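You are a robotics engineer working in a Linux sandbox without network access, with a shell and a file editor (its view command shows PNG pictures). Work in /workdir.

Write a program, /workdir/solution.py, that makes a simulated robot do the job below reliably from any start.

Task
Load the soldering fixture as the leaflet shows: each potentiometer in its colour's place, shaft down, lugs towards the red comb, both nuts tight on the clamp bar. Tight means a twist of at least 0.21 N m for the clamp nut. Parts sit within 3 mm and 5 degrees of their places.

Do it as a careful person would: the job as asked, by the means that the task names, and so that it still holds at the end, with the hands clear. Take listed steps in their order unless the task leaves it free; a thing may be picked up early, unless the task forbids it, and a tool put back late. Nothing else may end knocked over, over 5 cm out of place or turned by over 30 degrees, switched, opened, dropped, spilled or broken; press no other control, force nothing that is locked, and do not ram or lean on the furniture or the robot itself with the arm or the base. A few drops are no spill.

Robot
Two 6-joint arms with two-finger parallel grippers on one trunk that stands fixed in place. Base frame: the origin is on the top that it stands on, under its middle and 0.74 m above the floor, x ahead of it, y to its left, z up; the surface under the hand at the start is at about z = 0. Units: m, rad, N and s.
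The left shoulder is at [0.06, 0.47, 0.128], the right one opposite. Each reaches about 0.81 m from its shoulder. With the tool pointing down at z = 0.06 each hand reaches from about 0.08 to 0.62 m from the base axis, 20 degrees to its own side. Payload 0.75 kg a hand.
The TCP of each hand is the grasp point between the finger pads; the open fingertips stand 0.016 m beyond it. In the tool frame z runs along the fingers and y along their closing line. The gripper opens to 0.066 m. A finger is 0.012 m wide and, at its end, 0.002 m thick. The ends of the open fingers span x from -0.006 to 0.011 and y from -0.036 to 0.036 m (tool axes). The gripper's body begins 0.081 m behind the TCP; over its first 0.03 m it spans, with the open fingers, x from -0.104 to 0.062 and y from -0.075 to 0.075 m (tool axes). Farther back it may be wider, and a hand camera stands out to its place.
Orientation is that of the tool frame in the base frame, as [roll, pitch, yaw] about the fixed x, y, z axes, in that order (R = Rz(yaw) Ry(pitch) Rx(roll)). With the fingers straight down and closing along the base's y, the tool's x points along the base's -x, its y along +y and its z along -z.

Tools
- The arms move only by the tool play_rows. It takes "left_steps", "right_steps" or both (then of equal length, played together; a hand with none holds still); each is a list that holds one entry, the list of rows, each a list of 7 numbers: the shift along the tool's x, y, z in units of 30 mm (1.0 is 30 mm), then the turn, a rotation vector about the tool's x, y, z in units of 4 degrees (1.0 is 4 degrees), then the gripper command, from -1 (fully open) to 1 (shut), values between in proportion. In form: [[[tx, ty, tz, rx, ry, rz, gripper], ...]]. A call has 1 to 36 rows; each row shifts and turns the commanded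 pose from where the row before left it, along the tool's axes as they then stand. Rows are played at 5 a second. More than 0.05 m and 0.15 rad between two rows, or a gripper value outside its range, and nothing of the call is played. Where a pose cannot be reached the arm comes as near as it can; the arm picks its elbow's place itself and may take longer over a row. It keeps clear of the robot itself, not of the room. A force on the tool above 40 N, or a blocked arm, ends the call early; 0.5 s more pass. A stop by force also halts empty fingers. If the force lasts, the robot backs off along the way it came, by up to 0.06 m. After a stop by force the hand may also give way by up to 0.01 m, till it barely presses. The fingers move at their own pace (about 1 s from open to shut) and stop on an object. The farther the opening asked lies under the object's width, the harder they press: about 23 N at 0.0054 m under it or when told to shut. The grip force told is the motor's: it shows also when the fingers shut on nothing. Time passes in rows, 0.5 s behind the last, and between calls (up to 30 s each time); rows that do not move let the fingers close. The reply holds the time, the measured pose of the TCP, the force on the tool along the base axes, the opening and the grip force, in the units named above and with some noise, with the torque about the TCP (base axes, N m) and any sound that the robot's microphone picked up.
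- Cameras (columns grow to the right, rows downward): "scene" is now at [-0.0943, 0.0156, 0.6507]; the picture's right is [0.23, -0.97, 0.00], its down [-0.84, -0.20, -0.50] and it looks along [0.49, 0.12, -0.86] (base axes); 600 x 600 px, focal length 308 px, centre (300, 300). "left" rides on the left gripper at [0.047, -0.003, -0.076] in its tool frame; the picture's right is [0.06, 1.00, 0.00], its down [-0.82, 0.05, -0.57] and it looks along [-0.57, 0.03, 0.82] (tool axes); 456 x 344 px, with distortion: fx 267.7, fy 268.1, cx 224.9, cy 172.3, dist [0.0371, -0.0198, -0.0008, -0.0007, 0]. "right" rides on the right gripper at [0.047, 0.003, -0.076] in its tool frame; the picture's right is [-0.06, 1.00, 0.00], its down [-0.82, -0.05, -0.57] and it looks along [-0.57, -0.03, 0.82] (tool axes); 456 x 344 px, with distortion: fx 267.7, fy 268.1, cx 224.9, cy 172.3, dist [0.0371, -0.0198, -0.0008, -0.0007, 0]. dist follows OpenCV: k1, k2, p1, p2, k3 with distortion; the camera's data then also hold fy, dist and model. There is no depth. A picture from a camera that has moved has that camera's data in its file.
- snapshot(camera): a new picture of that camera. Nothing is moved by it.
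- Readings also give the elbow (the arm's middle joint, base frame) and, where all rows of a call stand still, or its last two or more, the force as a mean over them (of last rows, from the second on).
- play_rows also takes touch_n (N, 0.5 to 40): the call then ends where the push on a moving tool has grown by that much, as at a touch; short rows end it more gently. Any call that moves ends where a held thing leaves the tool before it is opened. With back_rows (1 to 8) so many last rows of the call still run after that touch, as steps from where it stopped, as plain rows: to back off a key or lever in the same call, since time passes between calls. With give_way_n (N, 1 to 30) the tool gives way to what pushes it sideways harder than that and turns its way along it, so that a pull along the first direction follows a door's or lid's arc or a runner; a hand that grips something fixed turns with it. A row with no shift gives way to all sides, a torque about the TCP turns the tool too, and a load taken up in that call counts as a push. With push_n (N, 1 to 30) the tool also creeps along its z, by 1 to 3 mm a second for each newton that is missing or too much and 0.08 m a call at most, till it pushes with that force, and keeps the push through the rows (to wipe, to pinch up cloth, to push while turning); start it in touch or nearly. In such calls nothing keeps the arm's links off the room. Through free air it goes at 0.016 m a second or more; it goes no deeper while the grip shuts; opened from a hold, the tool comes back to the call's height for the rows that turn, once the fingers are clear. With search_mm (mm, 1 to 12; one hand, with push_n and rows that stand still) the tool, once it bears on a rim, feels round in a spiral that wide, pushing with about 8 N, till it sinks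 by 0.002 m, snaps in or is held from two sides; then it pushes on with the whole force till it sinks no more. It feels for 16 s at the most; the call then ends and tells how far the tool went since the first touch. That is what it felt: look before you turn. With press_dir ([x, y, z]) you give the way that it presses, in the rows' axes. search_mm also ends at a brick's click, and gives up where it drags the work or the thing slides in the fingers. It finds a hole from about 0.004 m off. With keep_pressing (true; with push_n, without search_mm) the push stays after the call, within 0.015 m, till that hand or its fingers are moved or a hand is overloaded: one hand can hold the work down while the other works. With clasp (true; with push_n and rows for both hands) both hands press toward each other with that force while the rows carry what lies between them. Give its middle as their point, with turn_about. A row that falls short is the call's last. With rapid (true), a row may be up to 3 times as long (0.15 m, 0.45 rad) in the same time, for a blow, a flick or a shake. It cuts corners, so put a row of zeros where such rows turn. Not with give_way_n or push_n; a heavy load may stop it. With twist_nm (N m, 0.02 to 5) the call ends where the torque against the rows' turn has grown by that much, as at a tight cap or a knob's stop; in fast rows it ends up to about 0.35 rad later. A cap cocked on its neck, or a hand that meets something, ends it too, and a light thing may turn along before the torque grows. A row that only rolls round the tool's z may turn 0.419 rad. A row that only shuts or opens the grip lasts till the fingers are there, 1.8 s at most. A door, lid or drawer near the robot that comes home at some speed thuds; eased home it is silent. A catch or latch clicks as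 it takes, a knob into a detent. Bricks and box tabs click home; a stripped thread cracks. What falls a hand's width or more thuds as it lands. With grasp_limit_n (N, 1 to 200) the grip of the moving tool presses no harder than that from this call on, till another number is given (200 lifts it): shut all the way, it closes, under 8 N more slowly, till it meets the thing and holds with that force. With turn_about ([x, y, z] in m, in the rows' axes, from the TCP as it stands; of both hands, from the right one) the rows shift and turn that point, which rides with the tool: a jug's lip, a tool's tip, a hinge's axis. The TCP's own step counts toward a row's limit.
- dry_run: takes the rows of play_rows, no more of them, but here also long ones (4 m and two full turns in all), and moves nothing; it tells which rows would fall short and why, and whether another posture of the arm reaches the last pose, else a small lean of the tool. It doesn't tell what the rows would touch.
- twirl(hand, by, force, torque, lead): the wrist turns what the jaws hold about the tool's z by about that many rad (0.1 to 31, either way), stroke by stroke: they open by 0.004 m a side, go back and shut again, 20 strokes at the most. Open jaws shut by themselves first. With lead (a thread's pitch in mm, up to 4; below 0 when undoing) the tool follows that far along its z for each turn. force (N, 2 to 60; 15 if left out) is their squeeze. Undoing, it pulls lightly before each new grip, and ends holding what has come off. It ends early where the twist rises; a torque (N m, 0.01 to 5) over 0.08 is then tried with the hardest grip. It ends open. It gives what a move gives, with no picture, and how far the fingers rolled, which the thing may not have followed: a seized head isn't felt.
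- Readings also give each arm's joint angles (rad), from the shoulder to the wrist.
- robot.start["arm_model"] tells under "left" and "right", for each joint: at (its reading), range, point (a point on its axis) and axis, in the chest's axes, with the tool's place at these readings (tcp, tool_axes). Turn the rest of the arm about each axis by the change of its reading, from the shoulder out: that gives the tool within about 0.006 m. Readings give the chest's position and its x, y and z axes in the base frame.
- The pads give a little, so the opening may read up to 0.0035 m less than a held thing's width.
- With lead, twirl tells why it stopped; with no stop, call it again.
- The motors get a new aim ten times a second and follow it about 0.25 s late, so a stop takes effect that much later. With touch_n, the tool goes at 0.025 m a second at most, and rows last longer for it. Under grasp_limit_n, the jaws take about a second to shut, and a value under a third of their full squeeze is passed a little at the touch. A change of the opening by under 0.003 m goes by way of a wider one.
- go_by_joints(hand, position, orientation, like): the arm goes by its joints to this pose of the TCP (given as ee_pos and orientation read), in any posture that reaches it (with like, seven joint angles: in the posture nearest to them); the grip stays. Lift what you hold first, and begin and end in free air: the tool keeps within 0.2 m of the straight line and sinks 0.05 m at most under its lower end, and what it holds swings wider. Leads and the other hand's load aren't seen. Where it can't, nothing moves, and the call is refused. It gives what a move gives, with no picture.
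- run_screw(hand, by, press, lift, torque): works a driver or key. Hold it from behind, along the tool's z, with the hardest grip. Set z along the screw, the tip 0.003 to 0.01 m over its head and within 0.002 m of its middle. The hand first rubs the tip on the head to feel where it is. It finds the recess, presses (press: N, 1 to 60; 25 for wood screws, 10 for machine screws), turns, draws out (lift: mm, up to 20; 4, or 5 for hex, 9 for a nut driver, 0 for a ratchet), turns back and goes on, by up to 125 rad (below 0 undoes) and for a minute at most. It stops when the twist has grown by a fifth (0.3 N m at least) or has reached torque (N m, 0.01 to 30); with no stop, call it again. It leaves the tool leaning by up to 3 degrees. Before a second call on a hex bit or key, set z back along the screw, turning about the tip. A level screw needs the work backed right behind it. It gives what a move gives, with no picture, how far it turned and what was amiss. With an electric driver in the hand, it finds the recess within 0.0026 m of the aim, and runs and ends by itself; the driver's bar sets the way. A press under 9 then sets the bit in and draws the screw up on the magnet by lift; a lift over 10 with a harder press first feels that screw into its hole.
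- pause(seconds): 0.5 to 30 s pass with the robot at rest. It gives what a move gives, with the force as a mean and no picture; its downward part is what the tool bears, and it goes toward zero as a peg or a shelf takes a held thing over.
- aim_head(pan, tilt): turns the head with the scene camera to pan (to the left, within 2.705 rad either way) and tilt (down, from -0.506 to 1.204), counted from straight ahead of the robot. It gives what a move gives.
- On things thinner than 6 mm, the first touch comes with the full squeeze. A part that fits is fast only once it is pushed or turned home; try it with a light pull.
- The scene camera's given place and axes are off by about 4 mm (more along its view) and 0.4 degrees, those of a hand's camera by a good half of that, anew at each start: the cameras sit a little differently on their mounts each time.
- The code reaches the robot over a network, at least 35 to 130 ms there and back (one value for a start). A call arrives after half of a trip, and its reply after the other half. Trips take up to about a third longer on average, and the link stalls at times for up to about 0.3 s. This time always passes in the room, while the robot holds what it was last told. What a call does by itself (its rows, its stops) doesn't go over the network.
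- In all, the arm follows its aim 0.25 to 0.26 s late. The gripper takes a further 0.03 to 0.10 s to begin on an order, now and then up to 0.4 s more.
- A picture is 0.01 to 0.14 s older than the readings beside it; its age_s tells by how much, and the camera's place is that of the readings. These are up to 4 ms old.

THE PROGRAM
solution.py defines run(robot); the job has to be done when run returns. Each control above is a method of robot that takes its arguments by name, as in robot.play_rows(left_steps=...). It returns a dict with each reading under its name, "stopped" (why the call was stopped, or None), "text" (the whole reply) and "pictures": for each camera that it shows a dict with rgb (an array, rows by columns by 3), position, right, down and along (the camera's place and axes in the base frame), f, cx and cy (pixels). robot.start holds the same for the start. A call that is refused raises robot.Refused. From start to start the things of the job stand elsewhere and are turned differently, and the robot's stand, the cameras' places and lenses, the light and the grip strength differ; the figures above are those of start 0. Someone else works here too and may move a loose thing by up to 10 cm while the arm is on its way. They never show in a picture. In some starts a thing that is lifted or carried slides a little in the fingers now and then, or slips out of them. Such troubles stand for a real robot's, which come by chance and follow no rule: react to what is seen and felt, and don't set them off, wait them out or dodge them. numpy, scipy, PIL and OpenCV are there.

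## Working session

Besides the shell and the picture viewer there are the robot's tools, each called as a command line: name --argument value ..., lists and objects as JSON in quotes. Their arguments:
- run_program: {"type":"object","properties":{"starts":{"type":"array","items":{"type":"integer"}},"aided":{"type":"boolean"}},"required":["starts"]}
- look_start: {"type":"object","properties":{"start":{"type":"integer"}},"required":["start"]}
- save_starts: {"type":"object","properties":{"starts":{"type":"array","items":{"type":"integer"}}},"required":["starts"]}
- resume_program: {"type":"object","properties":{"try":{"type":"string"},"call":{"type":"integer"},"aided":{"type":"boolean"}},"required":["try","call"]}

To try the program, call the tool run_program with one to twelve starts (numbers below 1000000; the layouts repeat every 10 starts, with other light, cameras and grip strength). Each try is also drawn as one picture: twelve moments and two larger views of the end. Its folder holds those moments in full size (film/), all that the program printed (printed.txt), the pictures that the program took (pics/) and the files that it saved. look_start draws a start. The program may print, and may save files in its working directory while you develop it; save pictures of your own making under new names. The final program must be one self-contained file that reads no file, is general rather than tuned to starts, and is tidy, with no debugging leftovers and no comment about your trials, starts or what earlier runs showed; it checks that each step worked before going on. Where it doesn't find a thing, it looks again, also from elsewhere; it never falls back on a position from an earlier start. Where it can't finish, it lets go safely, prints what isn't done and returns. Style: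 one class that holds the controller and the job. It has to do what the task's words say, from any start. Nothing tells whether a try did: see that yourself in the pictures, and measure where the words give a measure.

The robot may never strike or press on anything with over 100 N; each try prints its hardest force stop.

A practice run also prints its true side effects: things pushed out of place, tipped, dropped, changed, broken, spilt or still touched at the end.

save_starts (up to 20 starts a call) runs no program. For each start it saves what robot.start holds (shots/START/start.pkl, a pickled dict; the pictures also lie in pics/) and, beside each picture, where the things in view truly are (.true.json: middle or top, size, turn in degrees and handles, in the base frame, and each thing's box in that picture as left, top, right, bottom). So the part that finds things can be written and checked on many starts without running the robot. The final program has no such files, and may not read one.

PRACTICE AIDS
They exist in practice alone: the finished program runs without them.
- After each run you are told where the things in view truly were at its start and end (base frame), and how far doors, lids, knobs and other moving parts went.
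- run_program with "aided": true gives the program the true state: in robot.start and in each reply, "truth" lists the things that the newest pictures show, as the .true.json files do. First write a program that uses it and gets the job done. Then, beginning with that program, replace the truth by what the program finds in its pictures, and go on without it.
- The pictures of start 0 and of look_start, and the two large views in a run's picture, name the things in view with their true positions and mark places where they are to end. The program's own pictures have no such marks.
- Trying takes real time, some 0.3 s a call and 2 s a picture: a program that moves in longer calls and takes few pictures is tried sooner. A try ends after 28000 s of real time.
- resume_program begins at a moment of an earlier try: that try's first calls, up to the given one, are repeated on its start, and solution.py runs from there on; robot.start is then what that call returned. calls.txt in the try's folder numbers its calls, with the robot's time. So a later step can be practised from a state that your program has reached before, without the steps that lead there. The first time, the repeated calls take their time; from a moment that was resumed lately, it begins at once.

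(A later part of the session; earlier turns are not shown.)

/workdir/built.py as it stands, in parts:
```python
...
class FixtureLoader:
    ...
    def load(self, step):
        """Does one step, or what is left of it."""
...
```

```bash
cd /workdir && cat src/60_job.py; cat dev.py full.py build.py ed.py cpl.py story.py
```

```text
    # ------------------------------------------------------------------ the job

    @staticmethod
    def steps():
        """The leaflet's steps: the part, what it sits on and how, the height at which it enters, the tool's most lean."""
        def step(label, kind, base, place, rise, yaws=(0,), lean=30):
            seats = [frame(np.multiply(place, MM), (0, 0, yaw * DEG)) for yaw in yaws]
            return SimpleNamespace(label=label, kind=kind, base=base, seats=seats, rise=rise * MM, lean=lean,
                                   part=None, seat=None, turned=0, done=False)
        clamp_seat, stud = NEST_TOP + POT_TOP - SHAFT, STUD_TOP - PLATE_TOP
        nut_seat = clamp_seat + CLAMP_TOP
        listed = [step("the nest bar", "nest", "plate", (0, 0, PLATE_TOP), stud),
                  step("the comb", "comb", "plate", (0, PIN_Y, PLATE_TOP), PIN_TOP - PLATE_TOP, (0, 180))]
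        listed += [step(f"the {colour} potentiometer for place {k + 1}", colour, "nest", (x, 0, NEST_TOP - SHAFT), SHAFT, lean=50)
                   for colour in COLOURS for k, x in enumerate(PLACES_X) if PLACE_COLOURS[k] == colour]
        listed.append(step("the clamp bar", "clamp", "nest", (0, 0, clamp_seat), stud - clamp_seat, (0, 180)))
        left, right = (step(f"the {side} nut", "nut", "nest", (-s * STUD_X, 0, nut_seat), stud - nut_seat, range(0, 360, 90), 0)
                       for side, s in SIDE.items())
        return listed + [left, right] + [SimpleNamespace(label=f"tightening {nut.label}", kind="twist", nut=nut, done=False)
                                         for nut in (right, left, right)]

    def open_step(self):
        return next((step for step in self.todo if not step.done), None)

    def find_fixture(self):
        """Finds the fixture and all about it, if need be with the arms out of the way and the head turned."""
        start = self.note(self.robot.start)
        for hand in SIDE:
            self.fit_fingers(self.make_view(hand, start["pictures"][hand]))
        view = self.make_view("scene", start["pictures"]["scene"])
        gazes = [(0.25, 0.85), (-0.15, 1.05), (0.65, 1.05), (0.25, 1.05)]
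        while not self.find_block(view, "plate"):
            if not gazes:
                raise RuntimeError("the fixture's plate is not in sight")
            self.park_both()
            pan, tilt = gazes.pop()
            self.note(self.robot.aim_head(pan=pan, tilt=tilt))
            view = self.view("scene")
        self.put("plate", "plate", self.pose("plate"), [0] * 6)
        self.find_leaflet(view)
        self.find_block(view, "rack")
        self.park_both()
        self.survey()

    def loose(self, *kinds):
        return [name for name in self.named(*kinds) if not self.things[name].seated]

    def tries(self, name):
        """How often a part has been gone for where it lies."""
        return sum(np.linalg.norm(place - self.pose(name)[:2, 3]) < 0.03 for place in self.tried)

    def choose(self, kind):
        """The loose part of a kind to take next: one that lies on the fixture, else one little tried and near."""
        if not self.loose(kind):
            self.seek(kind)
        name = min(self.loose(kind), key=lambda name: (self.tries(name) - 2 * self.on_fixture(name),
                                                       np.linalg.norm((self.pose(name) - self.tool("left"))[:2, 3])))
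        self.tried.append(self.pose(name)[:2, 3])
        return name

    def fetch(self, step):
        """Takes up a part for a step, by way of the table if it must be turned over or handed across."""
        name = self.choose(step.kind)
        for _ in range(8):
            if step.kind in COLOURS and not self.things[name].examined:
                self.examine(name)
            if move := self.plan(name, step):
                self.pick(move.hand, name, move.grasp)
                if move.spot is None:
                    return name, move.seat
                self.put_down(name, move.spot)
            elif self.things[other := self.blocker(name, step)].kind in COLOURS and not self.things[other].examined:
                self.examine(other)
            elif self.things[other].kind == step.kind and not self.tries(other):
                name = other
            else:
                self.move_aside(other)
        raise RuntimeError(f"{step.label} does not come to hand")

    def load(self, step):
        """Does one step, or what is left of it."""
        if step.part:
            self.visit_nut(step)
        else:
            name, seat = self.fetch(step)
            self.insert(name, step, seat)
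            if step.kind == "nut":
                self.start_nut(name, step)
                self.grip("left", self.wide(name))
            else:
                self.seat(name, step, seat)
        if step.kind == "nut":
            self.run_down(step)
        step.done = True

    def inspect(self, *kinds):
        """Looks along the fixture from close by; returns the steps of these kinds whose parts do not sit right."""
        steps = [step for step in self.todo if step.kind in kinds]
        for step in steps:
            spread = [0.3, 0.3, 0.6, 1, 1, 1] if step.kind in COLOURS else [0.2, 0.2, 0.5, 0.2, 0.15, 0.05]
            self.loosen(step.part, in_units(spread))
        self.park("right")
        best = Counter()
        for x in (-95, 0, 95):
            self.face("left", apply(self.pose("plate"), (x * MM, 0, 0.04)), 0.16, (0, -30, 30, -60), skip=list(self.things))
            best |= self.look([self.view("left")])
        return [step for step in steps if best[step.part] < self.MATCH or not self.sits(step)]

    def on_fixture(self, name):
        x, y, _ = apply(inverse(self.pose("plate")) @ self.pose(name), self.shapes[self.things[name].kind].cloud).T / MM
        return np.any((np.abs(x) < 158) & (-76 < y) & (y < 22))

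    def clear_fixture(self, step):
        """Takes loose parts that have come to lie on the fixture, and that this step has no use for, to the table."""
        for name in self.loose(*set(WIDTH) - {step.kind}):
            if name in self.things and self.on_fixture(name):
                self.move_aside(name)

    def free_hand(self, hand):
        """After a trouble: opens an empty hand, sets down what a hand still holds, and lifts it clear."""
        arm, name = self.arms[hand], self.load_of(hand)
        if name and arm.opening < 5 * MM:
            self.forget(name)
        elif name:
            self.set_aside(name)
        if arm.grip > 0.99:
            self.grip(hand, max(arm.opening + 0.008, 0.025))
        if (low := 0.11 - self.tool(hand)[2, 3]) > 0:
            self.lift(hand, low)

    def recover(self):
        """Frees both hands and looks over the bench anew."""
        self.note(self.robot.pause(seconds=1))
        for hand in SIDE:
            self.free_hand(hand)
        self.park_both()
        self.survey()

    def advance(self):
        """Does the next thing that is open."""
        step = self.open_step()
        if self.uncalibrated:
            self.calibrate(self.uncalibrated[0])
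            self.uncalibrated.pop(0)
        elif step.kind == "twist":
            self.tighten(step.nut)
            step.done = True
        elif step.kind == "clamp" and (wrong := self.inspect(*COLOURS)):
            for step in wrong:
                self.things[step.part].seated = self.things[step.part].examined = step.done = False
                step.part = None
            raise RuntimeError(f"{step.label} does not sit right")
        else:
            self.clear_fixture(step)
            self.load(step)

    def work(self):
        """The whole job. A trouble is met by freeing the hands, looking again and going on from what is found."""
        troubles, upset = Counter(), False
        self.find_fixture()
        while self.open_step() and self.setbacks < 10:
            try:
                if upset:
                    self.recover()
                upset = False
                self.advance()
            except (RuntimeError, self.robot.Refused) as trouble:
                print("trouble:", trouble)
                troubles[sum(step.done for step in self.todo)] += 1
                upset = True
            self.setbacks = troubles[sum(step.done for step in self.todo)]
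        if not self.open_step():
            for step in self.inspect("clamp", "nut"):
                step.done = False

    def finish(self):
        """Leaves the hands empty and clear, and tells what is not done."""
        for action, hand in product((self.free_hand, self.park), ("right", "left")):
            try:
                action(hand)
            except (RuntimeError, self.robot.Refused) as trouble:
                print("trouble:", trouble)
        undone = dict.fromkeys(step.label for step in self.todo if not step.done)
        print("Not done: " + ", ".join(undone) if undone else "The fixture is loaded and both nuts are tight.")


def run(robot):
    loader = FixtureLoader(robot)
    try:
        loader.work()
    except (RuntimeError, robot.Refused) as trouble:
        print("trouble:", trouble)
    loader.finish()

# ---------------------------------------------------------------- development only
import pickle, time, os, traceback, functools
np.set_printoptions(precision=2, suppress=True, linewidth=200)
class Recorder:
    def __init__(self, robot, start=None, calls=0):
        self._r = robot; self.log = []; self.start = start or robot.start; self.Refused = robot.Refused; self.calls = calls; self.t = 0; self.last = robot.start
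    def __getattr__(self, name):
        f = getattr(self._r, name)
        def call(**k):
            self.calls += 1
            try: r = f(**k)
            except self.Refused as e:
                self.log.append((name, k, {'refused': str(e)})); print('REFUSED', name, e); raise
            self.t = r.get('t', self.t)
            if 't' in r: self.last = r
            if r.get('stopped') or name == 'twirl' or 'sound' in r.get('text', '') or 'heard' in r.get('text', ''):
                print('   !!', name, [l for l in r['text'].splitlines() if not l.startswith(('left_', 'right_', 'chest', 'head', 'left joints', 'right joints'))])
            self.log.append((name, k, r)); return r
        return call
    def save(self):
        pickle.dump((self.start, self.log), open('log.pkl', 'wb'))
def overlay(L, view, sc=2):
    im = cv2.resize((255*(view.rgb.clip(0,255)/255)**0.7).astype(np.uint8)[...,::-1], None, fx=sc, fy=sc, interpolation=cv2.INTER_CUBIC)
    for e in L.edges:
        if e.view is view:
            for i, p in enumerate(e.pixel):
                ok = e.trust[i] > 0.2 and abs(e.miss[i]) < e.rough[i]
                cv2.circle(im, tuple(np.int32(((p+.5)*sc-.5)*16).tolist()), 12, (0,255,0) if ok else (0,0,255), -1, cv2.LINE_AA, 4)
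    return im
def mm(T): 
    t = twist_of(T); return ' '.join(f'{v:.2f}' for v in np.r_[t[:3]*1e3, t[3:]/DEG])
class Dev(FixtureLoader):
    fits = 0
    def say(self, *a): print(f'[{self.robot.calls} {self.robot.t:.0f}s]', *a, flush=True)
    def view(self, camera):
        v = super().view(camera); v.call = self.robot.calls; return v
    def fit(self, views, names, *s):
        before = {h: self.tool(h) for h in SIDE}; loc = {n: self.local_pose(n) for n in names if self.things[n].hand}
        m = super().fit(views, names, *s); self.fits += 1
        cams = [v.camera for v in views]
        self.say('  fit', self.fits, cams, {k: round(float(x), 2) for k, x in m.items()},
                 *[f'd{h[0]} {mm(inverse(before[h]) @ self.tool(h))}' for h in SIDE if h in cams],
                 *[f'| in hand {mm(inverse(p) @ self.local_pose(n))}' for n, p in loc.items() if 'finger' not in n])
        for v in views: cv2.imwrite(f'f{self.fits:03d}_{v.camera}.jpg', overlay(self, v), [cv2.IMWRITE_JPEG_QUALITY, 88])
        return m
    def glide(self, hand, path, touching=False):
        super().glide(hand, path, touching)
        self.say('  glide', hand[0], len(path), 'touch' if touching else '', 'dq', (self.arms[hand].q - path[-1])*1e3, 'miss mm', ((self.tool(hand) - self.tool(hand, path[-1]))[:3, 3])*1e3, 'F', self.robot.last[hand + '_wrist_force'])
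    def settle(self, hand, key, goal, tolerance):
        super().settle(hand, key, goal, tolerance); self.say(' settled', mm(inverse(goal) @ self.tool(hand) @ key))
    def line(self, hand, pose, pace=0.012, touching=False):
        super().line(hand, pose, pace, touching); n = self.load_of(hand)
        if touching and n: self.say(' touched', n, mm(inverse(pose @ self.local_pose(n)) @ self.pose(n)), 'z', round(self.pose(n)[2, 3]*1e3, 1), 'push', self.arms[hand].push)
    def release(self, name, pose, spread):
        self.say('release', name, mm(inverse(pose) @ self.pose(name))); super().release(name, pose, spread)
    def grip(self, hand, opening):
        super().grip(hand, opening); self.say('  grip', hand, opening, self.arms[hand].opening, self.robot.last[hand + '_grip_force'])
    def plan(self, name, step, skip=()):
        t = time.time(); m = super().plan(name, step, skip)
        if m is None or skip: self.say('plan', name, skip, bool(m), round(time.time() - t, 1)); return m
        self.say('plan', name, mm(self.pose(name)), m.hand, 'grasp', mm(m.grasp.pose), 'seat' if m.spot is None else 'spot ' + mm(m.spot), round(time.time() - t, 1)); return m
    def route(self, hand, goal, opening, margin):
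        t = time.time(); r = super().route(hand, goal, opening, margin)
        self.say('  route', hand, margin, r and len(r), self.tool(hand, goal)[:3, 3]*1e3, goal, round(time.time() - t, 1)); return r
    def checkpoint(self, tag):
        d = {k: v for k, v in self.__dict__.items() if k not in ('robot', 'shapes', 'surface', 'edges')}
        pickle.dump((self.robot.start, self.robot.calls, d), open(f'cp_{self.robot.calls}.pkl', 'wb')); self.say('CHECKPOINT', tag, self.robot.calls)
    def advance(self):
        self.checkpoint('advance %d' % sum(s.done for s in self.todo)); self.robot.save(); super().advance()
    def recover(self):
        self.checkpoint('recover'); self.robot.save(); super().recover()
    def find_fixture(self):
        if 'plate' not in self.things: super().find_fixture()
    def blocker(self, name, step):
        r = super().blocker(name, step); self.say('BLOCKER', name, r); return r
    def catch_thread(self):
        r = super().catch_thread(); self.say('CATCH', r); return r
    def feel_stroke(self):
        n = len(self.robot.log); r = super().feel_stroke()
        self.say('STROKE', r, ' '.join('%.2f/%.1f' % (x['left_wrist_torque'][2], x['left_opening']*1e3) for _, _, x in self.robot.log[n:])); return r
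    def sits(self, step):
        r = super().sits(step); self.say('SITS', step.part, r, mm(inverse(self.pose(step.base) @ step.seat) @ self.pose(step.part))); return r
    def survey(self):
        super().survey(); self.say('SURVEY', {n: (self.pose(n)[:3, 3]*1e3).round().tolist() for n, t in self.things.items() if not t.seated})
    def identify(self, views, name):
        r = super().identify(views, name); self.say('identify', name, r, mm(self.pose(name))); return r
def revive(robot, path):
    start, calls, d = pickle.load(open(path, 'rb')); R = Recorder(robot, start, calls); L = Dev(R); L.__dict__.update(d); return L
def run(robot):
    L = revive(robot, RESUME) if RESUME else Dev(Recorder(robot))
    try: experiment(L)
    except Exception: print(traceback.format_exc())
    L.robot.save()
RESUME=None
def experiment(L):
    print('wall',time.strftime('%X'))
    try: L.work()
    except (RuntimeError, L.robot.Refused) as e: print('trouble:',e)
    L.finish();print('wall',time.strftime('%X'))
import sys,glob
s=''.join(open(f).read() for f in sorted(glob.glob('/workdir/src/[0-9]*.py')))
for f in sys.argv[1:]: s+='\n'+open(f).read()
compile(s,'s','exec');open('/workdir/solution.py','w').write(s)
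def sub(f,a,b,n=1):
    f='/workdir/src/'+f if '/' not in f else f
    s=open(f).read();assert a in s,(f,a);open(f,'w').write(s.replace(a,b) if n==0 else s.replace(a,b,n))

def cut(f,a,b,new):
    f='/workdir/src/'+f;s=open(f).read();i=s.index(a);j=s.index(b,i) if b else len(s);open(f,'w').write(s[:i]+new+s[j:])
import pickle,sys,glob,numpy as np
from types import SimpleNamespace
src=''.join(open(f).read() for f in sorted(glob.glob('/workdir/src/[0-9]*.py')))
open('/workdir/built.py','w').write(src)
exec(compile(src,'/workdir/built.py','exec'))
np.set_printoptions(precision=2,suppress=True,linewidth=200)
def mm(T):
    t=twist_of(T);return ' '.join(f'{v:.1f}' for v in np.r_[t[:3]*1e3,t[3:]/DEG])
def load(run,cp):
    start,calls,d=pickle.load(open(glob.glob(f'/workdir/runs/{run}/cp_{cp}.pkl')[0],'rb'))
    L=FixtureLoader(SimpleNamespace(start=start));d.pop("tries",0);L.__dict__.update(d);return L
import sys,re,ast,numpy as np
from scipy.spatial.transform import Rotation as R
for run in sys.argv[1:]:
    print('==',run);known={}
    for l in open(f'runs/{run}/printed.txt'):
        h=l.split(']')[0]+']'
        if 'SURVEY' in l:
            d=ast.literal_eval(l.split('SURVEY ')[1]);ch=[]
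            for n,p in d.items():
                if known and (n not in known or np.hypot(*np.subtract(p,known[n])[:2])>12): ch.append(f"{n} {known.get(n,['new'])[:2]}->{p[:2]}")
                known[n]=p
            for n in list(known):
                if n not in d: ch.append(f'{n} gone {known.pop(n)[:2]}')
            if ch: print(h,'  ; '.join(ch).replace('.0',''))
        elif ' identify ' in l:
            w=l.split('identify ')[1].split();v=np.array(w[3:],float);t=np.degrees(np.arccos(R.from_rotvec(np.radians(v[3:])).as_matrix()[2,2]));n=' '.join(w[:2])
            if t>10 or w[2]=='False': print(h,'identify',n,w[2],v[:3].round(),'tilt',round(t))
            known[n]=v[:3].round().tolist()
        elif ' SITS ' in l and 'True' in l: known.pop(l.split('SITS ')[1].split(' True')[0],0)
        elif ' plan ' in l and 'spot' in l:
            n=re.search(r'plan (\w+( \d+)?) -?\d+\.\d\d',l).group(1);known[n]=[round(float(x)) for x in l.split('spot ')[1].split()[:3]]
        elif l.startswith('trouble') or '!!' in l: print('   ',l.strip()[:130])
```

```bash
cd /workdir && python story.py $(ls runs | grep -E '^02[45]_') 2>&1 | cut -c1-170 | grep -v '!!' | head -150
```

```text
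== 024_start11
[5 7s] leaflet ['new']->[477, 185]  ; rack ['new']->[281, 452]  ; nest ['new']->[218, -47]  ; comb ['new']->[309, -160]  ; clamp ['new']->[246, -112]  ; green 1 ['new']->
    trouble(toss): a potentiometer was not where it had been seen
[28 50s] green 11 ['new']->[367, 161]  ; green 1 gone [411, 230]
[73 151s] green 12 ['new']->[429, 251]  ; green 13 ['new']->[398, 291]  ; green 14 ['new']->[372, 187]  ; green 2 gone [185, 313]  ; green 3 gone [193, 240]  ; green 4 go
[129 278s] identify blue 8 False [142. 377.   0.] tilt 0
    trouble(toss): a potentiometer was not where it had been seen
[133 288s] blue 15 ['new']->[461, 488]  ; blue 16 ['new']->[143, 378]  ; blue 17 ['new']->[177, 75]  ; blue 18 ['new']->[127, 169]  ; blue 5 gone [348, 576]  ; blue 6 gon
[251 485s] identify green 11 True [373. 163.  33.] tilt 169
[255 495s] identify green 14 True [386. 196.  32.] tilt 180
[278 546s] identify green 11 True [ 25. 121.   8.] tilt 90
[304 594s] identify green 13 True [420. 276.   8.] tilt 90
[345 674s] identify green 14 True [ 20. 157.   8.] tilt 90
    trouble: the green part has been moved
[351 689s] blue 19 ['new']->[128, 174]  ; blue 18 gone [127, 169]
    trouble: a potentiometer was not where it had been seen
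[359 705s] green 20 ['new']->[443, 268]  ; green 12 gone [429, 251]
[363 717s] identify green 14 False [ 20. 157.  11.] tilt 91
    trouble: a potentiometer was not where it had been seen
[368 732s] green 21 ['new']->[43, 152]  ; green 14 gone [20, 157]
[372 741s] identify green 20 False [443. 268.   0.] tilt 0
    trouble: a potentiometer was not where it had been seen
[376 749s] green 22 ['new']->[428, 250]  ; green 20 gone [443, 268]
[380 758s] identify green 21 True [ 20. 157.   8.] tilt 90
    trouble: the green part has been moved
    trouble: a potentiometer was not where it had been seen
[394 789s] green 23 ['new']->[443, 268]  ; green 22 gone [428, 250]
[398 800s] identify green 21 True [ 19. 159.  26.] tilt 106
    trouble: the green part has been moved
[404 820s] green 21 [384, 324]->[22, 159]
[408 829s] identify green 23 True [447. 265.  34.] tilt 166
    trouble: the left arm has no clear way
[412 846s] green 23 [398, 290]->[447, 265]
[416 857s] identify green 21 True [ 20. 158.   8.] tilt 90
    trouble: the green part has been moved
[422 872s] blue 24 ['new']->[128, 174]  ; blue 25 ['new']->[143, 378]  ; blue 16 gone [143, 378]  ; blue 19 gone [128, 174]
    trouble: the left arm has no clear way
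== 024_start12
[5 7s] leaflet ['new']->[481, 133]  ; rack ['new']->[279, 402]  ; nest ['new']->[396, -127]  ; comb ['new']->[331, -267]  ; clamp ['new']->[340, -184]  ; green 1 ['new']-
[82 172s] green 11 ['new']->[474, 426]  ; green 12 ['new']->[406, 489]  ; green 13 ['new']->[157, 143]  ; green 14 ['new']->[100, 166]  ; green 1 gone [437, 462]  ; green
[86 182s] identify blue 5 False [416. 310.   0.] tilt 0
    trouble(toss): a potentiometer was not where it had been seen
[90 191s] blue 15 ['new']->[417, 310]  ; blue 5 gone [416, 310]
[130 296s] identify blue 8 False [ 82. 340.   0.] tilt 0
    trouble(toss): a potentiometer was not where it had been seen
[135 311s] blue 16 ['new']->[403, 217]  ; blue 17 ['new']->[383, 142]  ; blue 18 ['new']->[82, 340]  ; blue 6 gone [429, 177]  ; blue 7 gone [150, 269]  ; blue 8 gone [82
    trouble: the left arm stopped: stopped in row 10 (left hand): the held thing left the tool; the commanded pose is now the measured
[223 468s] comb [134, -46]->[145, -41]
[256 519s] identify green 13 True [179. 168.   8.] tilt 90
[273 554s] identify green 13 True [121.  78.   8.] tilt 90
    trouble: the green part has been moved
    trouble: a potentiometer was not where it had been seen
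[285 582s] green 19 ['new']->[418, 509]  ; blue 20 ['new']->[415, 252]  ; green 21 ['new']->[406, 489]  ; green 12 gone [406, 489]
[289 592s] identify green 11 True [465. 407.   2.] tilt 50
[316 640s] identify green 14 True [107. 172.  32.] tilt 180
[335 681s] identify green 14 True [ 80. 175.   8.] tilt 90
[358 725s] identify green 13 True [123.  78.   8.] tilt 90
    trouble: the green part has been moved
[364 744s] green 22 ['new']->[406, 489]  ; green 19 gone [418, 509]  ; green 21 gone [406, 489]
    trouble: a potentiometer was not where it had been seen
[370 755s] green 23 ['new']->[418, 509]  ; green 24 ['new']->[406, 490]  ; green 22 gone [406, 489]
[374 767s] identify green 13 True [121.  78.  10.] tilt 90
    trouble: the green part has been moved
    trouble: the left arm stopped: out of reach
    trouble: the left arm stopped: out of reach
    trouble: the left arm stopped: out of reach
    trouble: the left arm stopped: out of reach
    trouble: the left arm stopped: out of reach
    trouble: a potentiometer was not where it had been seen
[399 811s] green 25 ['new']->[406, 490]  ; green 24 gone [406, 490]
[403 822s] identify green 13 True [122.  78.   8.] tilt 90
    trouble: the green part has been moved
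== 024_start13
[5 7s] leaflet ['new']->[466, 137]  ; rack ['new']->[277, 400]  ; nest ['new']->[183, -94]  ; comb ['new']->[278, -248]  ; clamp ['new']->[120, -179]  ; green 1 ['new']->
    trouble(toss): the left arm stopped: stopped in row 19 (left hand): the held thing left the tool; the commanded pose is now the me
[87 195s] green 11 ['new']->[428, 535]  ; green 12 ['new']->[461, 398]  ; green 13 ['new']->[167, 76]  ; green 14 ['new']->[125, 153]  ; blue 15 ['new']->[275, 289]  ; bl
[107 252s] identify green 11 True [434. 516.   2.] tilt 50
[122 286s] identify green 12 True [471. 415.   2.] tilt 49
[135 315s] identify green 13 True [176.  80.  32.] tilt 180
[151 353s] green 18 ['new']->[390, 206]  ; blue 19 ['new']->[350, 194]  ; green 20 ['new']->[515, 427]  ; green 21 ['new']->[379, 475]  ; blue 22 ['new']->[333, 175]  ; b
[178 426s] identify green 14 True [123. 183.   8.] tilt 90
    trouble: the green part has been moved
[321 693s] clamp [119, -179]->[51, 135]  ; blue 15 [272, 290]->[447, 422]  ; blue 23 ['new']->[330, 176]  ; blue 22 gone [333, 175]
[325 700s] identify green 21 True [374. 472.   8.] tilt 90
[341 732s] identify green 21 True [435. 520.  15.] tilt 103
[360 764s] identify green 21 True [435. 527.  16.] tilt 105
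[379 794s] identify green 21 True [435. 520.  14.] tilt 102
[398 825s] identify green 21 True [422. 522.  15.] tilt 103
[417 856s] identify green 21 True [433. 521.  14.] tilt 100
[436 885s] identify green 21 True [435. 521.  15.] tilt 103
[455 916s] identify green 21 True [419. 521.  15.] tilt 102
    trouble: the green potentiometer for place 1 does not come to hand
[478 959s] identify green 21 True [433. 522.  14.] tilt 100
[494 987s] identify green 21 True [434. 522.  14.] tilt 101
[511 1017s] identify green 21 True [422. 520.  15.] tilt 102
[529 1047s] identify green 21 True [422. 522.  15.] tilt 102
[545 1078s] identify green 21 True [432. 520.  10.] tilt 93
[569 1128s] identify green 18 True [381. 186.   3.] tilt 50
[592 1172s] identify green 20 True [541. 440.   2.] tilt 50
[612 1219s] identify green 20 True [382. 192.   2.] tilt 49
    trouble: the left arm has no clear way
[616 1232s] blue 24 ['new']->[349, 185]  ; blue 25 ['new']->[409, 439]  ; blue 15 gone [447, 422]  ; blue 19 gone [350, 194]  ; blue 23 gone [330, 176]
    trouble: the left arm has no clear way
[622 1250s] identify green 14 True [123. 184.   8.] tilt 88
    trouble: the green part has been moved
[629 1280s] green 14 [134, -70]->[123, 183]
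[655 1329s] identify green 14 True [123. 183.   8.] tilt 90
    trouble: the green part has been moved
[662 1353s] green 14 [134, -70]->[123, 183]
[666 1366s] identify green 14 True [123. 183.   8.] tilt 84
[683 1404s] identify green 14 True [140. 150.  12.] tilt 97
    trouble: the green part has been moved
[693 1429s] identify green 14 False [141. 151.  11.] tilt 99
    trouble: a potentiometer was not where it had been seen
[697 1439s] green 26 ['new']->[116, 163]  ; green 14 gone [141, 151]
[701 1450s] identify green 26 True [141. 150.  15.] tilt 102
[744 1533s] identify blue 24 True [342. 208.   8.] tilt 90
    trouble: no hand can bring the blue potentiometer for place 3 to its place
[752 1556s] identify blue 25 True [435. 428.  15.] tilt 101
    trouble: the blue part has been moved
[758 1574s] blue 25 [134, 144]->[435, 428]
    trouble: the fingers met something above the blue part
[811 1675s] blue 24 [398, 180]->[342, 207]
[815 1685s] identify blue 25 True [434. 429.   8.] tilt 90
[835 1724s] identify blue 25 True [422. 523.   8.] tilt 90
    trouble: a potentiometer was not where it had been seen
[856 1772s] blue 28 ['new']->[149, 189]  ; blue 25 gone [122, 170]
    trouble: the blue part has been moved
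[862 1792s] blue 24 gone [434, 494]
[866 1801s] identify blue 28 True [157. 197.  32.] tilt 180
[890 1860s] identify blue 28 True [398. 164.  16.] tilt 103
[906 1897s] identify blue 28 True [435. 521.  15.] tilt 102
[931 1952s] identify blue 29 True [338. 207.   8.] tilt 90
    trouble: no hand can bring the blue potentiometer for place 8 to its place
    trouble: no hand can bring the blue potentiometer for place 8 to its place
    trouble: the fingers met something above the blue part
[944 1986s] blue 29 [386, 208]->[337, 207]
    trouble: no hand can bring the blue potentiometer for place 8 to its place
    trouble: no hand can bring the blue potentiometer for place 8 to its place
    trouble: no hand can bring the blue potentiometer for place 8 to its place
    trouble: no hand can bring the blue potentiometer for place 8 to its place
    trouble: no hand can bring the blue potentiometer for place 8 to its place
    trouble: no hand can bring the blue potentiometer for place 8 to its place
    trouble: no hand can bring the blue potentiometer for place 8 to its place
== 024_start14
[3 4s] leaflet ['new']->[534, 138]  ; rack ['new']->[280, 453]  ; nest ['new']->[334, -116]  ; comb ['new']->[299, -238]  ; clamp ['new']->[266, -61]  ; green 1 ['new']->
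[50 110s] identify green 3 True [340. 359.  32.] tilt 180
[54 118s] green 12 ['new']->[473, 497]  ; green 13 ['new']->[497, 489]  ; green 1 gone [431, 495]  ; green 2 gone [433, 233]
[56 124s] green 13 gone [497, 489]
    trouble: the left arm stopped: stopped in row 5 (left hand): the force on the tool passed its limit at 49 N (the readings are from
```

View /workdir/start0/pics/000_scene.png

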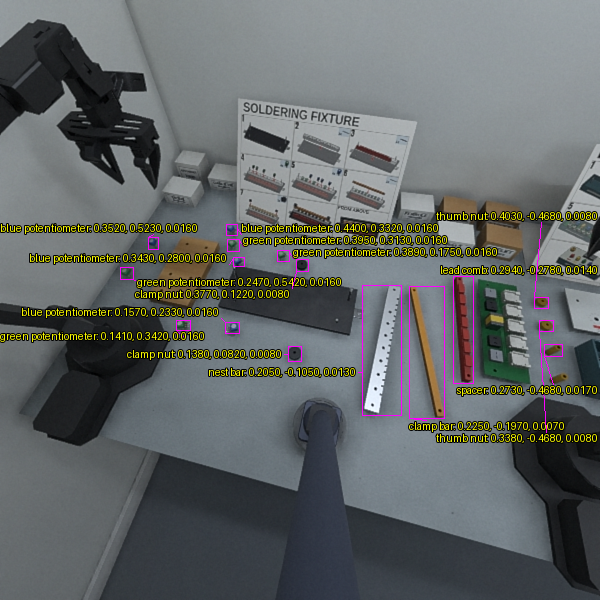

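```bash
cd /workdir && python story.py $(ls runs | grep -E '^025_') 2>&1 | cut -c1-150 | grep -v "leaflet \['new" | uniq -c | cut -c5- | head -90; cat drop.py | head -60; ls shots/0; python -c "
import json;d=json.load(open('shots/0/pics/'+[f for f in __import__('os').listdir('shots/0/pics') if 'scene.true' in f][0]));print(type(d), (d if isinstance(d,list) else list(d.items()))[:2])"
```

```text
  1 == 025_start21
  2     trouble: the left arm stopped: out of reach
  1 [307 543s] identify blue 8 False [147. 380.   0.] tilt 0
  1     trouble: a potentiometer was not where it had been seen
  1 [312 557s] blue 11 ['new']->[147, 380]  ; blue 8 gone [147, 380]
  5     trouble: the left arm stopped: out of reach
  1 [354 665s] identify blue 11 False [147. 380.   0.] tilt 0
  1     trouble: a potentiometer was not where it had been seen
  1 [358 674s] blue 12 ['new']->[147, 380]  ; blue 11 gone [147, 380]
  1     trouble: the left arm stopped: out of reach
  1 [370 708s] identify blue 12 False [147. 380.   0.] tilt 0
  1     trouble: a potentiometer was not where it had been seen
  1 == 025_start22
  1     trouble: the nest part has been moved
  1 [29 62s] nest [146, 26]->[284, -257]
  1     trouble: the nest part has been moved
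  1 [36 77s] comb ['new']->[341, -266]  ; nest gone [122, 26]
  1 [37 77s] nest ['new']->[405, -126]
  1     trouble: a potentiometer was not where it had been seen
  1 [206 401s] green 11 ['new']->[237, 489]  ; green 12 ['new']->[219, 468]  ; green 3 gone [198, 546]
  1 [211 420s] identify green 11 True [227. 482.  32.] tilt 180
  1     trouble: no hand can bring the green potentiometer for place 7 to its place
  1 [215 436s] green 12 gone [219, 468]
  1 [233 476s] identify green 11 True [447. 462.   8.] tilt 90
  1 [251 520s] identify green 11 True [111. 157.   8.] tilt 90
  1 [347 694s] identify blue 8 False [ 88. 338.   0.] tilt 0
  1     trouble: a potentiometer was not where it had been seen
  1 [351 704s] blue 14 ['new']->[88, 339]  ; blue 8 gone [88, 338]
  1 [355 717s] identify blue 14 False [ 88. 339.   0.] tilt 0
  1     trouble: a potentiometer was not where it had been seen
  1 [359 727s] blue 15 ['new']->[89, 339]  ; blue 14 gone [88, 339]
  1 [363 738s] identify blue 15 False [ 89. 339.   0.] tilt 0
  1     trouble: a potentiometer was not where it had been seen
  1 [367 748s] blue 16 ['new']->[88, 339]  ; blue 15 gone [89, 339]
  1     trouble: the left arm stopped: out of reach
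  1 [379 781s] identify blue 16 False [ 88. 339.   0.] tilt 0
  1     trouble: a potentiometer was not where it had been seen
  1 [384 796s] blue 17 ['new']->[88, 339]  ; blue 16 gone [88, 339]
  1 [388 808s] identify blue 17 False [ 88. 339.   0.] tilt 0
  1     trouble: a potentiometer was not where it had been seen
  1 [392 818s] blue 18 ['new']->[88, 339]  ; blue 17 gone [88, 339]
  1 [396 830s] identify blue 18 False [ 88. 339.   0.] tilt 0
  1     trouble: a potentiometer was not where it had been seen
  1 [400 840s] blue 19 ['new']->[88, 339]  ; blue 18 gone [88, 339]
  1     trouble: the left arm stopped: out of reach
  1 [674 1292s] nut 9 gone [395, 19]  ; nut 10 gone [134, 50]
  1     trouble: the left arm stopped: out of reach
  1 == 025_start23
  1     trouble: the green potentiometer for place 4 does not go down to its seat
  1 [230 421s] blue 6 [282, 297]->[447, 482]  ; green 11 ['new']->[61, 156]  ; green 2 gone [350, 522]
  1     trouble: a potentiometer was not where it had been seen
  1 [282 514s] blue 12 ['new']->[61, 49]  ; blue 8 gone [132, 78]
  1 [333 603s] identify blue 12 True [66. 50. 33.] tilt 173
  1     trouble: no hand can bring the blue potentiometer for place 6 to its place
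 10     trouble: no hand can bring the blue potentiometer for place 8 to its place
  1 == 025_start24
  1 [155 266s] identify green 3 False [343. 354.  32.] tilt 176
  1     trouble: a potentiometer was not where it had been seen
  1 [159 277s] green 11 ['new']->[352, 353]  ; green 3 gone [343, 354]
  1 [221 383s] identify green 11 True [351. 353.  33.] tilt 166
  1 [241 426s] identify green 11 True [472. 434.  32.] tilt 180
  1 [261 471s] identify green 11 True [468. 396.   8.] tilt 90
  1     trouble: the fingers did not shut on the nut part
  1 [530 937s] nut 9 gone [425, 98]  ; nut 10 gone [172, 201]
  1 == 025_start25
  1 [194 332s] identify blue 11 False [386.  30.   0.] tilt 0
  1     trouble: a potentiometer was not where it had been seen
  1 [198 339s] blue 11 gone [386, 30]
  1 == 025_start26
  1 == 025_start27
  1     trouble: the nest part has been moved
  1 [29 55s] nest [170, 26]->[389, -43]
  9     trouble: no hand can bring the nest bar to its place
  1 == 025_start28
  1 == 025_start29
  1     trouble: the nest part has been moved
  1 [29 56s] nest [146, 26]->[199, -117]
  4     trouble: the left arm has no clear way
  1 [300 538s] identify blue 5 False [467. 271.   0.] tilt 0
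  1     trouble: a potentiometer was not where it had been seen
  1 [304 546s] blue 11 ['new']->[468, 271]  ; blue 5 gone [467, 271]
  1 == 025_start30
  1     trouble: the nut part has been moved
  1 [434 750s] nut 12 ['new']->[448, 190]  ; nut 9 gone [378, 126]
RESUME=None
def true_pots(L):
    return [t for t in L.robot.last_truth if 'potent' in t['name']] if hasattr(L.robot,'last_truth') else []
def report(L,name):
    T=[t for n,k,r in L.robot.log[-1:] for t in r.get('truth',[]) if 'potent' in t['name']]
    P=L.pose(name);c=apply(P,(0,-.006,.016))
    if T:
        t=min(T,key=lambda t:np.linalg.norm(c-t['centre']))
        L.say('TRUTH',name,'est tilt %.1f'%(np.arccos(P[2,2])/DEG),'up',P[2,:3],'yaw %.0f'%(np.arctan2(P[1,0],P[0,0])/DEG),'d',(c-t['centre'])*1e3,'true',t.get('tilt'),t.get('yaw'),t.get('foot_top_z'))
_ident=Dev.identify
def ident(self,views,name):
    r=_ident(self,views,name)
    if r: report(self,name)
    return r
Dev.identify=ident
def toss(L,name,rng):
    if not L.things[name].examined: L.examine(name)
    kind=L.things[name].kind;room=L.room('left',[name,*SIDE])
    takes=L.holds('left',name,L.pose(name),range(len(grasps(kind))),room)
    if not takes: return
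    k=min(takes,key=lambda k:takes[k]+3*rng.random());L.pick('left',name,grasps(kind)[k])
    for spot in L.spots(name,'left')[:60]:
        for _ in range(10):
            T=tool_down((*spot[:2,3],rng.uniform(.045,.07)),rng.uniform(0,6.28),rng.uniform(-.7,.7))
            q=L.reach('left',T)
            if q is not None and np.all(L.gaps('left',q,L.room('left'),.03,name)>(.02,.02,.012)):
                L.travel('left',T);L.grip('left',.03);L.forget(name);L.lift('left',.04);return
    raise RuntimeError('no spot')
def experiment(L):
    print('wall',time.strftime('%X'));rng=np.random.default_rng(int(abs(L.robot.start['left_ee_pos'][0])*1e4))
    L.find_fixture()
    while L.uncalibrated: L.advance()
    for k in range(8):
        try:
            names=[n for n in L.loose(*COLOURS) if not L.on_fixture(n)]
            toss(L,names[0],rng)
        except RuntimeError as e: print('trouble(toss):',e);L.recover()
        if k%4==3: L.recover()
    try: L.work()
    except (RuntimeError, L.robot.Refused) as e: print('trouble:',e)
    L.finish();print('wall',time.strftime('%X'))
pics
start.pkl
<class 'dict'> [('time_s', 0.0), ('things', [{'name': 'nest bar', 'centre': [0.205, -0.105, 0.013], 'size': [0.306, 0.028, 0.025], 'yaw': -4.0, 'tilt': 0, 'foot_top_z': [0.0, 0.025], 'box': [362, 285, 401, 415]}, {'name': 'clamp bar', 'centre': [0.225, -0.197, 0.007], 'size': [0.306, 0.014, 0.014], 'yaw': 13.0, 'tilt': 0, 'foot_top_z': [0.0, 0.014], 'box': [409, 286, 444, 418]}, {'name': 'lead comb', 'centre': [0.294, -0.278, 0.014], 'size': [0.266, 0.014, 0.028], 'yaw': -177.0, 'tilt': 0, 'foot_top_z': [0.0, 0.028], 'box': [453, 276, 473, 383]}, {'name': 'green potentiometer', 'centre': [0.141, 0.342, 0.016], 'size': [0.016, 0.028, 0.032], 'yaw': 21.0, 'tilt': 0, 'foot_top_z': [0.0, 0.032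], 'box': [176, 320, 190, 330]}, {'name': 'green potentiometer', 'centre': [0.395, 0.313, 0.016], 'size': [0.016, 0.028, 0.032], 'yaw': 61.0, 'tilt': 0, 'foot_top_z': [0.0, 0.032], 'box': [227, 239, 239, 251]}, {'name': 'blue potentiometer', 'centre': [0.352, 0.523, 0.016], 'size': [0.016, 0.028, 0.032], 'yaw': 94.0, 'tilt': 0, 'foot_top_z': [0.0, 0.032], 'box': [148, 237, 158, 249]}, {'name': 'green potentiometer', 'centre': [0.389, 0.175, 0.016], 'size': [0.016, 0.028, 0.032], 'yaw': 38.0, 'tilt': 0, 'foot_top_z': [0.0, 0.032], 'box': [277, 250, 289, 261]}, {'name': 'blue potentiometer', 'centre': [0.44, 0.332, 0.016], 'size': [0.016, 0.028, 0.032], 'yaw': -13.0, 'tilt': 0, 'foot_top_z': [0.0, 0.032], 'box': [226, 224, 237, 235]}, {'name': 'blue potentiometer', 'centre': [0.343, 0.28, 0.016], 'size': [0.016, 0.028, 0.032], 'yaw': 44.0, 'tilt': 0, 'foot_top_z': [0.0, 0.032], 'box': [233, 257, 244, 266]}, {'name': 'green potentiometer', 'centre': [0.247, 0.542, 0.016], 'size': [0.016, 0.028, 0.032], 'yaw': 86.0, 'tilt': 0, 'foot_top_z': [0.0, 0.032], 'box': [120, 267, 133, 279]}, {'name': 'blue potentiometer', 'centre': [0.157, 0.233, 0.016], 'size': [0.016, 0.028, 0.032], 'yaw': -151.0, 'tilt': 0, 'foot_top_z': [0.0, 0.032], 'box': [225, 322, 239, 333]}, {'name': 'clamp nut', 'centre': [0.138, 0.082, 0.008], 'size': [0.03, 0.03, 0.015], 'yaw': 68.0, 'tilt': 0, 'foot_top_z': [0.0, 0.015], 'box': [288, 346, 301, 361]}, {'name': 'clamp nut', 'centre': [0.377, 0.122, 0.008], 'size': [0.03, 0.03, 0.015], 'yaw': 94.0, 'tilt': 0, 'foot_top_z': [0.0, 0.015], 'box': [296, 259, 308, 271]}, {'name': 'thumb nut', 'centre': [0.403, -0.468, 0.008], 'size': [0.025, 0.025, 0.015], 'yaw': 90.0, 'tilt': 0, 'foot_top_z': [0.0, 0.015], 'box': [534, 297, 548, 308]}, {'name': 'thumb nut', 'centre':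 [0.338, -0.468, 0.008], 'size': [0.025, 0.025, 0.015], 'yaw': 90.0, 'tilt': 0, 'foot_top_z': [0.0, 0.015], 'box': [539, 320, 553, 331]}, {'name': 'spacer', 'centre': [0.273, -0.468, 0.017], 'size': [0.014, 0.014, 0.034], 'yaw': 90.0, 'tilt': 0, 'foot_top_z': [0.0, 0.034], 'box': [544, 344, 562, 356]}])]
```

```bash
cd /workdir && ls runs | tr '\n' ' '; echo; for r in runs/*; do f=$r/printed.txt; [ -f $f ] && grep -H -n -E "left the tool|thud|slid|shifted in the fingers" $f | grep -v '^.*trouble' | cut -c1-260; done | head -40
```

```text
002_start4 003_start0 004_start0 005_start0 006_start0 007_start0 008_start0 009_start0 010_start0 011_start0 012_start0 013_start0 014_start0 015_start0 016_start0 017_start0 018_start0 019_start0 020_start0 021_start1 021_start4 022_start1 022_start10 022_start2 022_start3 022_start4 022_start5 022_start6 022_start7 022_start8 022_start9 023_start0 024_start11 024_start12 024_start13 024_start14 024_start15 024_start17 024_start19 024_start20 025_start21 025_start22 025_start23 025_start24 025_start25 025_start26 025_start27 025_start28 025_start29 025_start30 
runs/014_start0/printed.txt:30:    raise RuntimeError(f"the {thing.kind} part has shifted in the fingers")
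runs/014_start0/printed.txt:31:RuntimeError: the nut part has shifted in the fingers
runs/016_start0/printed.txt:190:    raise RuntimeError(f"the {thing.kind} part has shifted in the fingers")
runs/016_start0/printed.txt:191:RuntimeError: the nut part has shifted in the fingers
runs/018_start0/printed.txt:94:   !! play_rows ['t: 699.6', 'stopped in row 7 (left hand): the held thing left the tool; the commanded pose is now the measured one']
runs/024_start12/printed.txt:345:   !! play_rows ['t: 458.0', 'stopped in row 10 (left hand): the held thing left the tool; the commanded pose is now the measured one']
runs/024_start13/printed.txt:148:   !! play_rows ['t: 186.4', 'heard: thud', 'stopped in row 19 (left hand): the held thing left the tool; the commanded pose is now the measured one']
```

```bash
cd /workdir && sed -n 88,100p runs/018_start0/printed.txt | cut -c1-200; echo; sed -n 330,350p runs/024_start12/printed.txt | cut -c1-220; echo; sed -n 138,152p runs/024_start13/printed.txt | cut -c1-220; ls runs/024_start12 | grep -v -E '^(f[0-9]|cp_)'
```

```text
[422 694s]   glide l 1  dq [-0.07 -0.34  0.91 -7.45 -0.74  7.9 ] miss mm [-1.38 -0.66 -0.11] F [1.1, -1.7, 5.8]
[423 695s]   glide l 1  dq [ 1.18 -0.64  1.49  3.46 -0.77  2.74] miss mm [ 1.12  0.73 -0.08] F [-0.6, -0.6, 1.8]
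[424 696s]   glide l 1  dq [0.04 0.34 2.43 5.02 0.1  0.05] miss mm [ 0.66  0.96 -0.89] F [-0.4, 2.3, 2.0]
[424 696s]  settled 0.74 1.06 -2.76 0.56 0.18 -0.01
[425 698s]   glide l 4 touch dq [ 3.13 -9.53  5.28 -2.81 -1.16  0.5 ] miss mm [0.77 1.01 3.61] F [4.9, -5.7, 0.6]
[425 698s]  touched nut 10 0.79 0.89 3.60 -0.35 0.00 0.16 z 66.4 push 0.6
   !! play_rows ['t: 699.6', 'stopped in row 7 (left hand): the held thing left the tool; the commanded pose is now the measured one']
trouble: the left arm stopped: stopped in row 7 (left hand): the held thing left the tool; the commanded pose is now the measured one
[426 700s] CHECKPOINT recover 426
[428 702s]   grip left 0.025 0.0251 0.1
[430 705s]   route left 0.018 2 [330. 420. 280.] [-0.19 -0.22  1.64  0.03  1.76 -0.19] 0.0
[431 709s]   glide l 17  dq [-7.49 -2.34 -9.12  1.68  4.69 -7.65] miss mm [-0.25 -1.83  3.38] F [3.8, -1.0, 1.3]
[432 709s]   fit 106 ['scene'] {'plate': 0.64, 'rack': 0.98, 'nest': 0.33, 'comb': 0.56, 'clamp': 0.84, 'nut 9': 1.0}

[205 434s] plan comb 134.25 -45.91 0.00 0.00 0.00 80.00 left grasp -2.60 0.00 22.00 -180.00 0.00 0.00 seat 0.2
[205 434s]   route right 0.018 3 [ 330. -420.  280.] [ 0.2  -0.24  1.65 -0.03  1.72  0.15] 0.3
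[206 439s]   glide r 18  dq [ 0.6   2.79  0.59  0.56 -2.75 -4.95] miss mm [ 0.81  0.44 -0.96] F [3.9, 1.0, 1.4]
[206 439s]   route left 0.018 3 [133.8  -48.47  50.  ] [-1.41  0.67  1.16 -0.    1.32  0.26] 0.3
[207 446s]   glide l 21  dq [-2.06 -3.07  7.33  1.68  0.14 -0.18] miss mm [-1.02  1.67 -0.52] F [0.0, -1.5, 2.1]
[209 446s]   fit 97 ['left', 'scene'] {'plate': 1.0, 'comb': 0.94, 'clamp': 1.0} dl 0.36 -0.15 -1.05 -0.03 0.01 0.04
[210 448s]   glide l 5  dq [ 1.88 -3.17  6.15 -3.6  -3.02 -0.85] miss mm [ 0.16  0.92 -0.09] F [0.1, -1.8, 1.0]
[211 449s]   glide l 1  dq [ 0.41  1.71  1.87 -3.61  0.68  4.78] miss mm [-0.6   0.79 -1.42] F [-0.9, -1.7, 1.3]
[212 450s]   glide l 1  dq [ 0.07  1.86  5.1  -0.88  0.14  3.79] miss mm [-0.42  1.7  -2.41] F [-1.2, 5.5, 0.3]
[213 451s]   glide l 1  dq [-0.21  0.3   6.24  3.39 -2.93 -3.12] miss mm [ 0.3   1.37 -1.93] F [-0.2, 5.8, -0.6]
[214 452s]   glide l 1  dq [ 0.13  0.38  1.44  1.63 -0.36 -3.99] miss mm [ 0.3   0.45 -0.61] F [-0.3, 5.1, -0.3]
[214 452s]  settled 0.53 0.24 0.60 0.22 -0.02 -0.21
[215 453s]   grip left 0 0.0134 24.9
[216 455s]   glide l 5  dq [-0.86  0.49 -0.59 -0.56  2.5  -0.76] miss mm [-0.61  0.28 -0.08] F [-0.5, 1.0, -4.6]
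[216 455s]   route left 0.018 3 [225.07 130.5   60.6 ] [-1.1   0.21  1.89  0.    1.05 -2.74] 0.6
   !! play_rows ['t: 458.0', 'stopped in row 10 (left hand): the held thing left the tool; the commanded pose is now the measured one']
trouble: the left arm stopped: stopped in row 10 (left hand): the held thing left the tool; the commanded pose is now the measured one
[217 458s] CHECKPOINT recover 217
[219 461s]   grip left 0.025 0.025 0.1
[221 463s]   route left 0.018 2 [330. 420. 280.] [-0.17 -0.24  1.65 -0.    1.73 -0.24] 0.0
[222 468s]   glide l 15  dq [-3.61 -1.63 -9.05 -0.47  1.79 -2.92] miss mm [ 0.56 -1.22  3.15] F [2.9, -1.5, 1.6]

[73 166s]   route left 0.018 3 [295.09 344.02  70.44] [-0.48 -0.03  2.17  0.06  1.15 -0.71] 0.4
[74 174s]   glide l 22  dq [-1.43 -0.14 -3.51 -2.27  5.45 -8.41] miss mm [-0.2  -0.8   0.98] F [-0.5, -0.6, 2.5]
[75 174s]   fit 50 ['left'] {'plate': 0.54, 'rack': 0.98, 'green 4': 0.95} dl 0.16 0.14 -0.28 0.03 0.08 -0.05
[76 176s]   glide l 5  dq [ 1.23 -0.36  1.84 -2.47  0.24  1.09] miss mm [-0.69  0.28 -0.31] F [2.4, -1.5, 2.0]
[77 177s]   glide l 1  dq [-3.29 -1.38  3.02  5.26  0.96 -2.33] miss mm [-1.06  0.52 -0.22] F [-0.4, 0.7, 1.9]
[78 178s]   glide l 1  dq [-0.25  1.32  0.73  0.79 -2.82  4.09] miss mm [ 0.18 -0.04 -0.58] F [0.6, -0.1, 0.9]
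[78 178s]  settled -0.06 -0.17 0.90 0.02 -0.30 0.29
[79 179s]   grip left 0 0.0153 33.5
[80 181s]   glide l 5  dq [-0.24  3.33  4.35 -1.06 -5.72 -1.42] miss mm [-0.69  0.05 -2.07] F [0.0, -0.1, -2.6]
[80 181s]   route left 0.018 3 [ 98.   138.08  55.14] [-1.52  0.07  2.11  0.25  0.97 -1.6 ] 0.5
   !! play_rows ['t: 186.4', 'heard: thud', 'stopped in row 19 (left hand): the held thing left the tool; the commanded pose is now the measured one']
trouble(toss): the left arm stopped: stopped in row 19 (left hand): the held thing left the tool; the commanded pose is now the measured one
[81 186s] CHECKPOINT recover 81
[83 189s]   grip left 0.025 0.0249 0.0
[85 192s]   route left 0.018 2 [330. 420. 280.] [-0.18 -0.22  1.63  0.04  1.75 -0.23] 0.0
calls.txt
film
film.png
log.pkl
pics
printed.txt
solution.py
```

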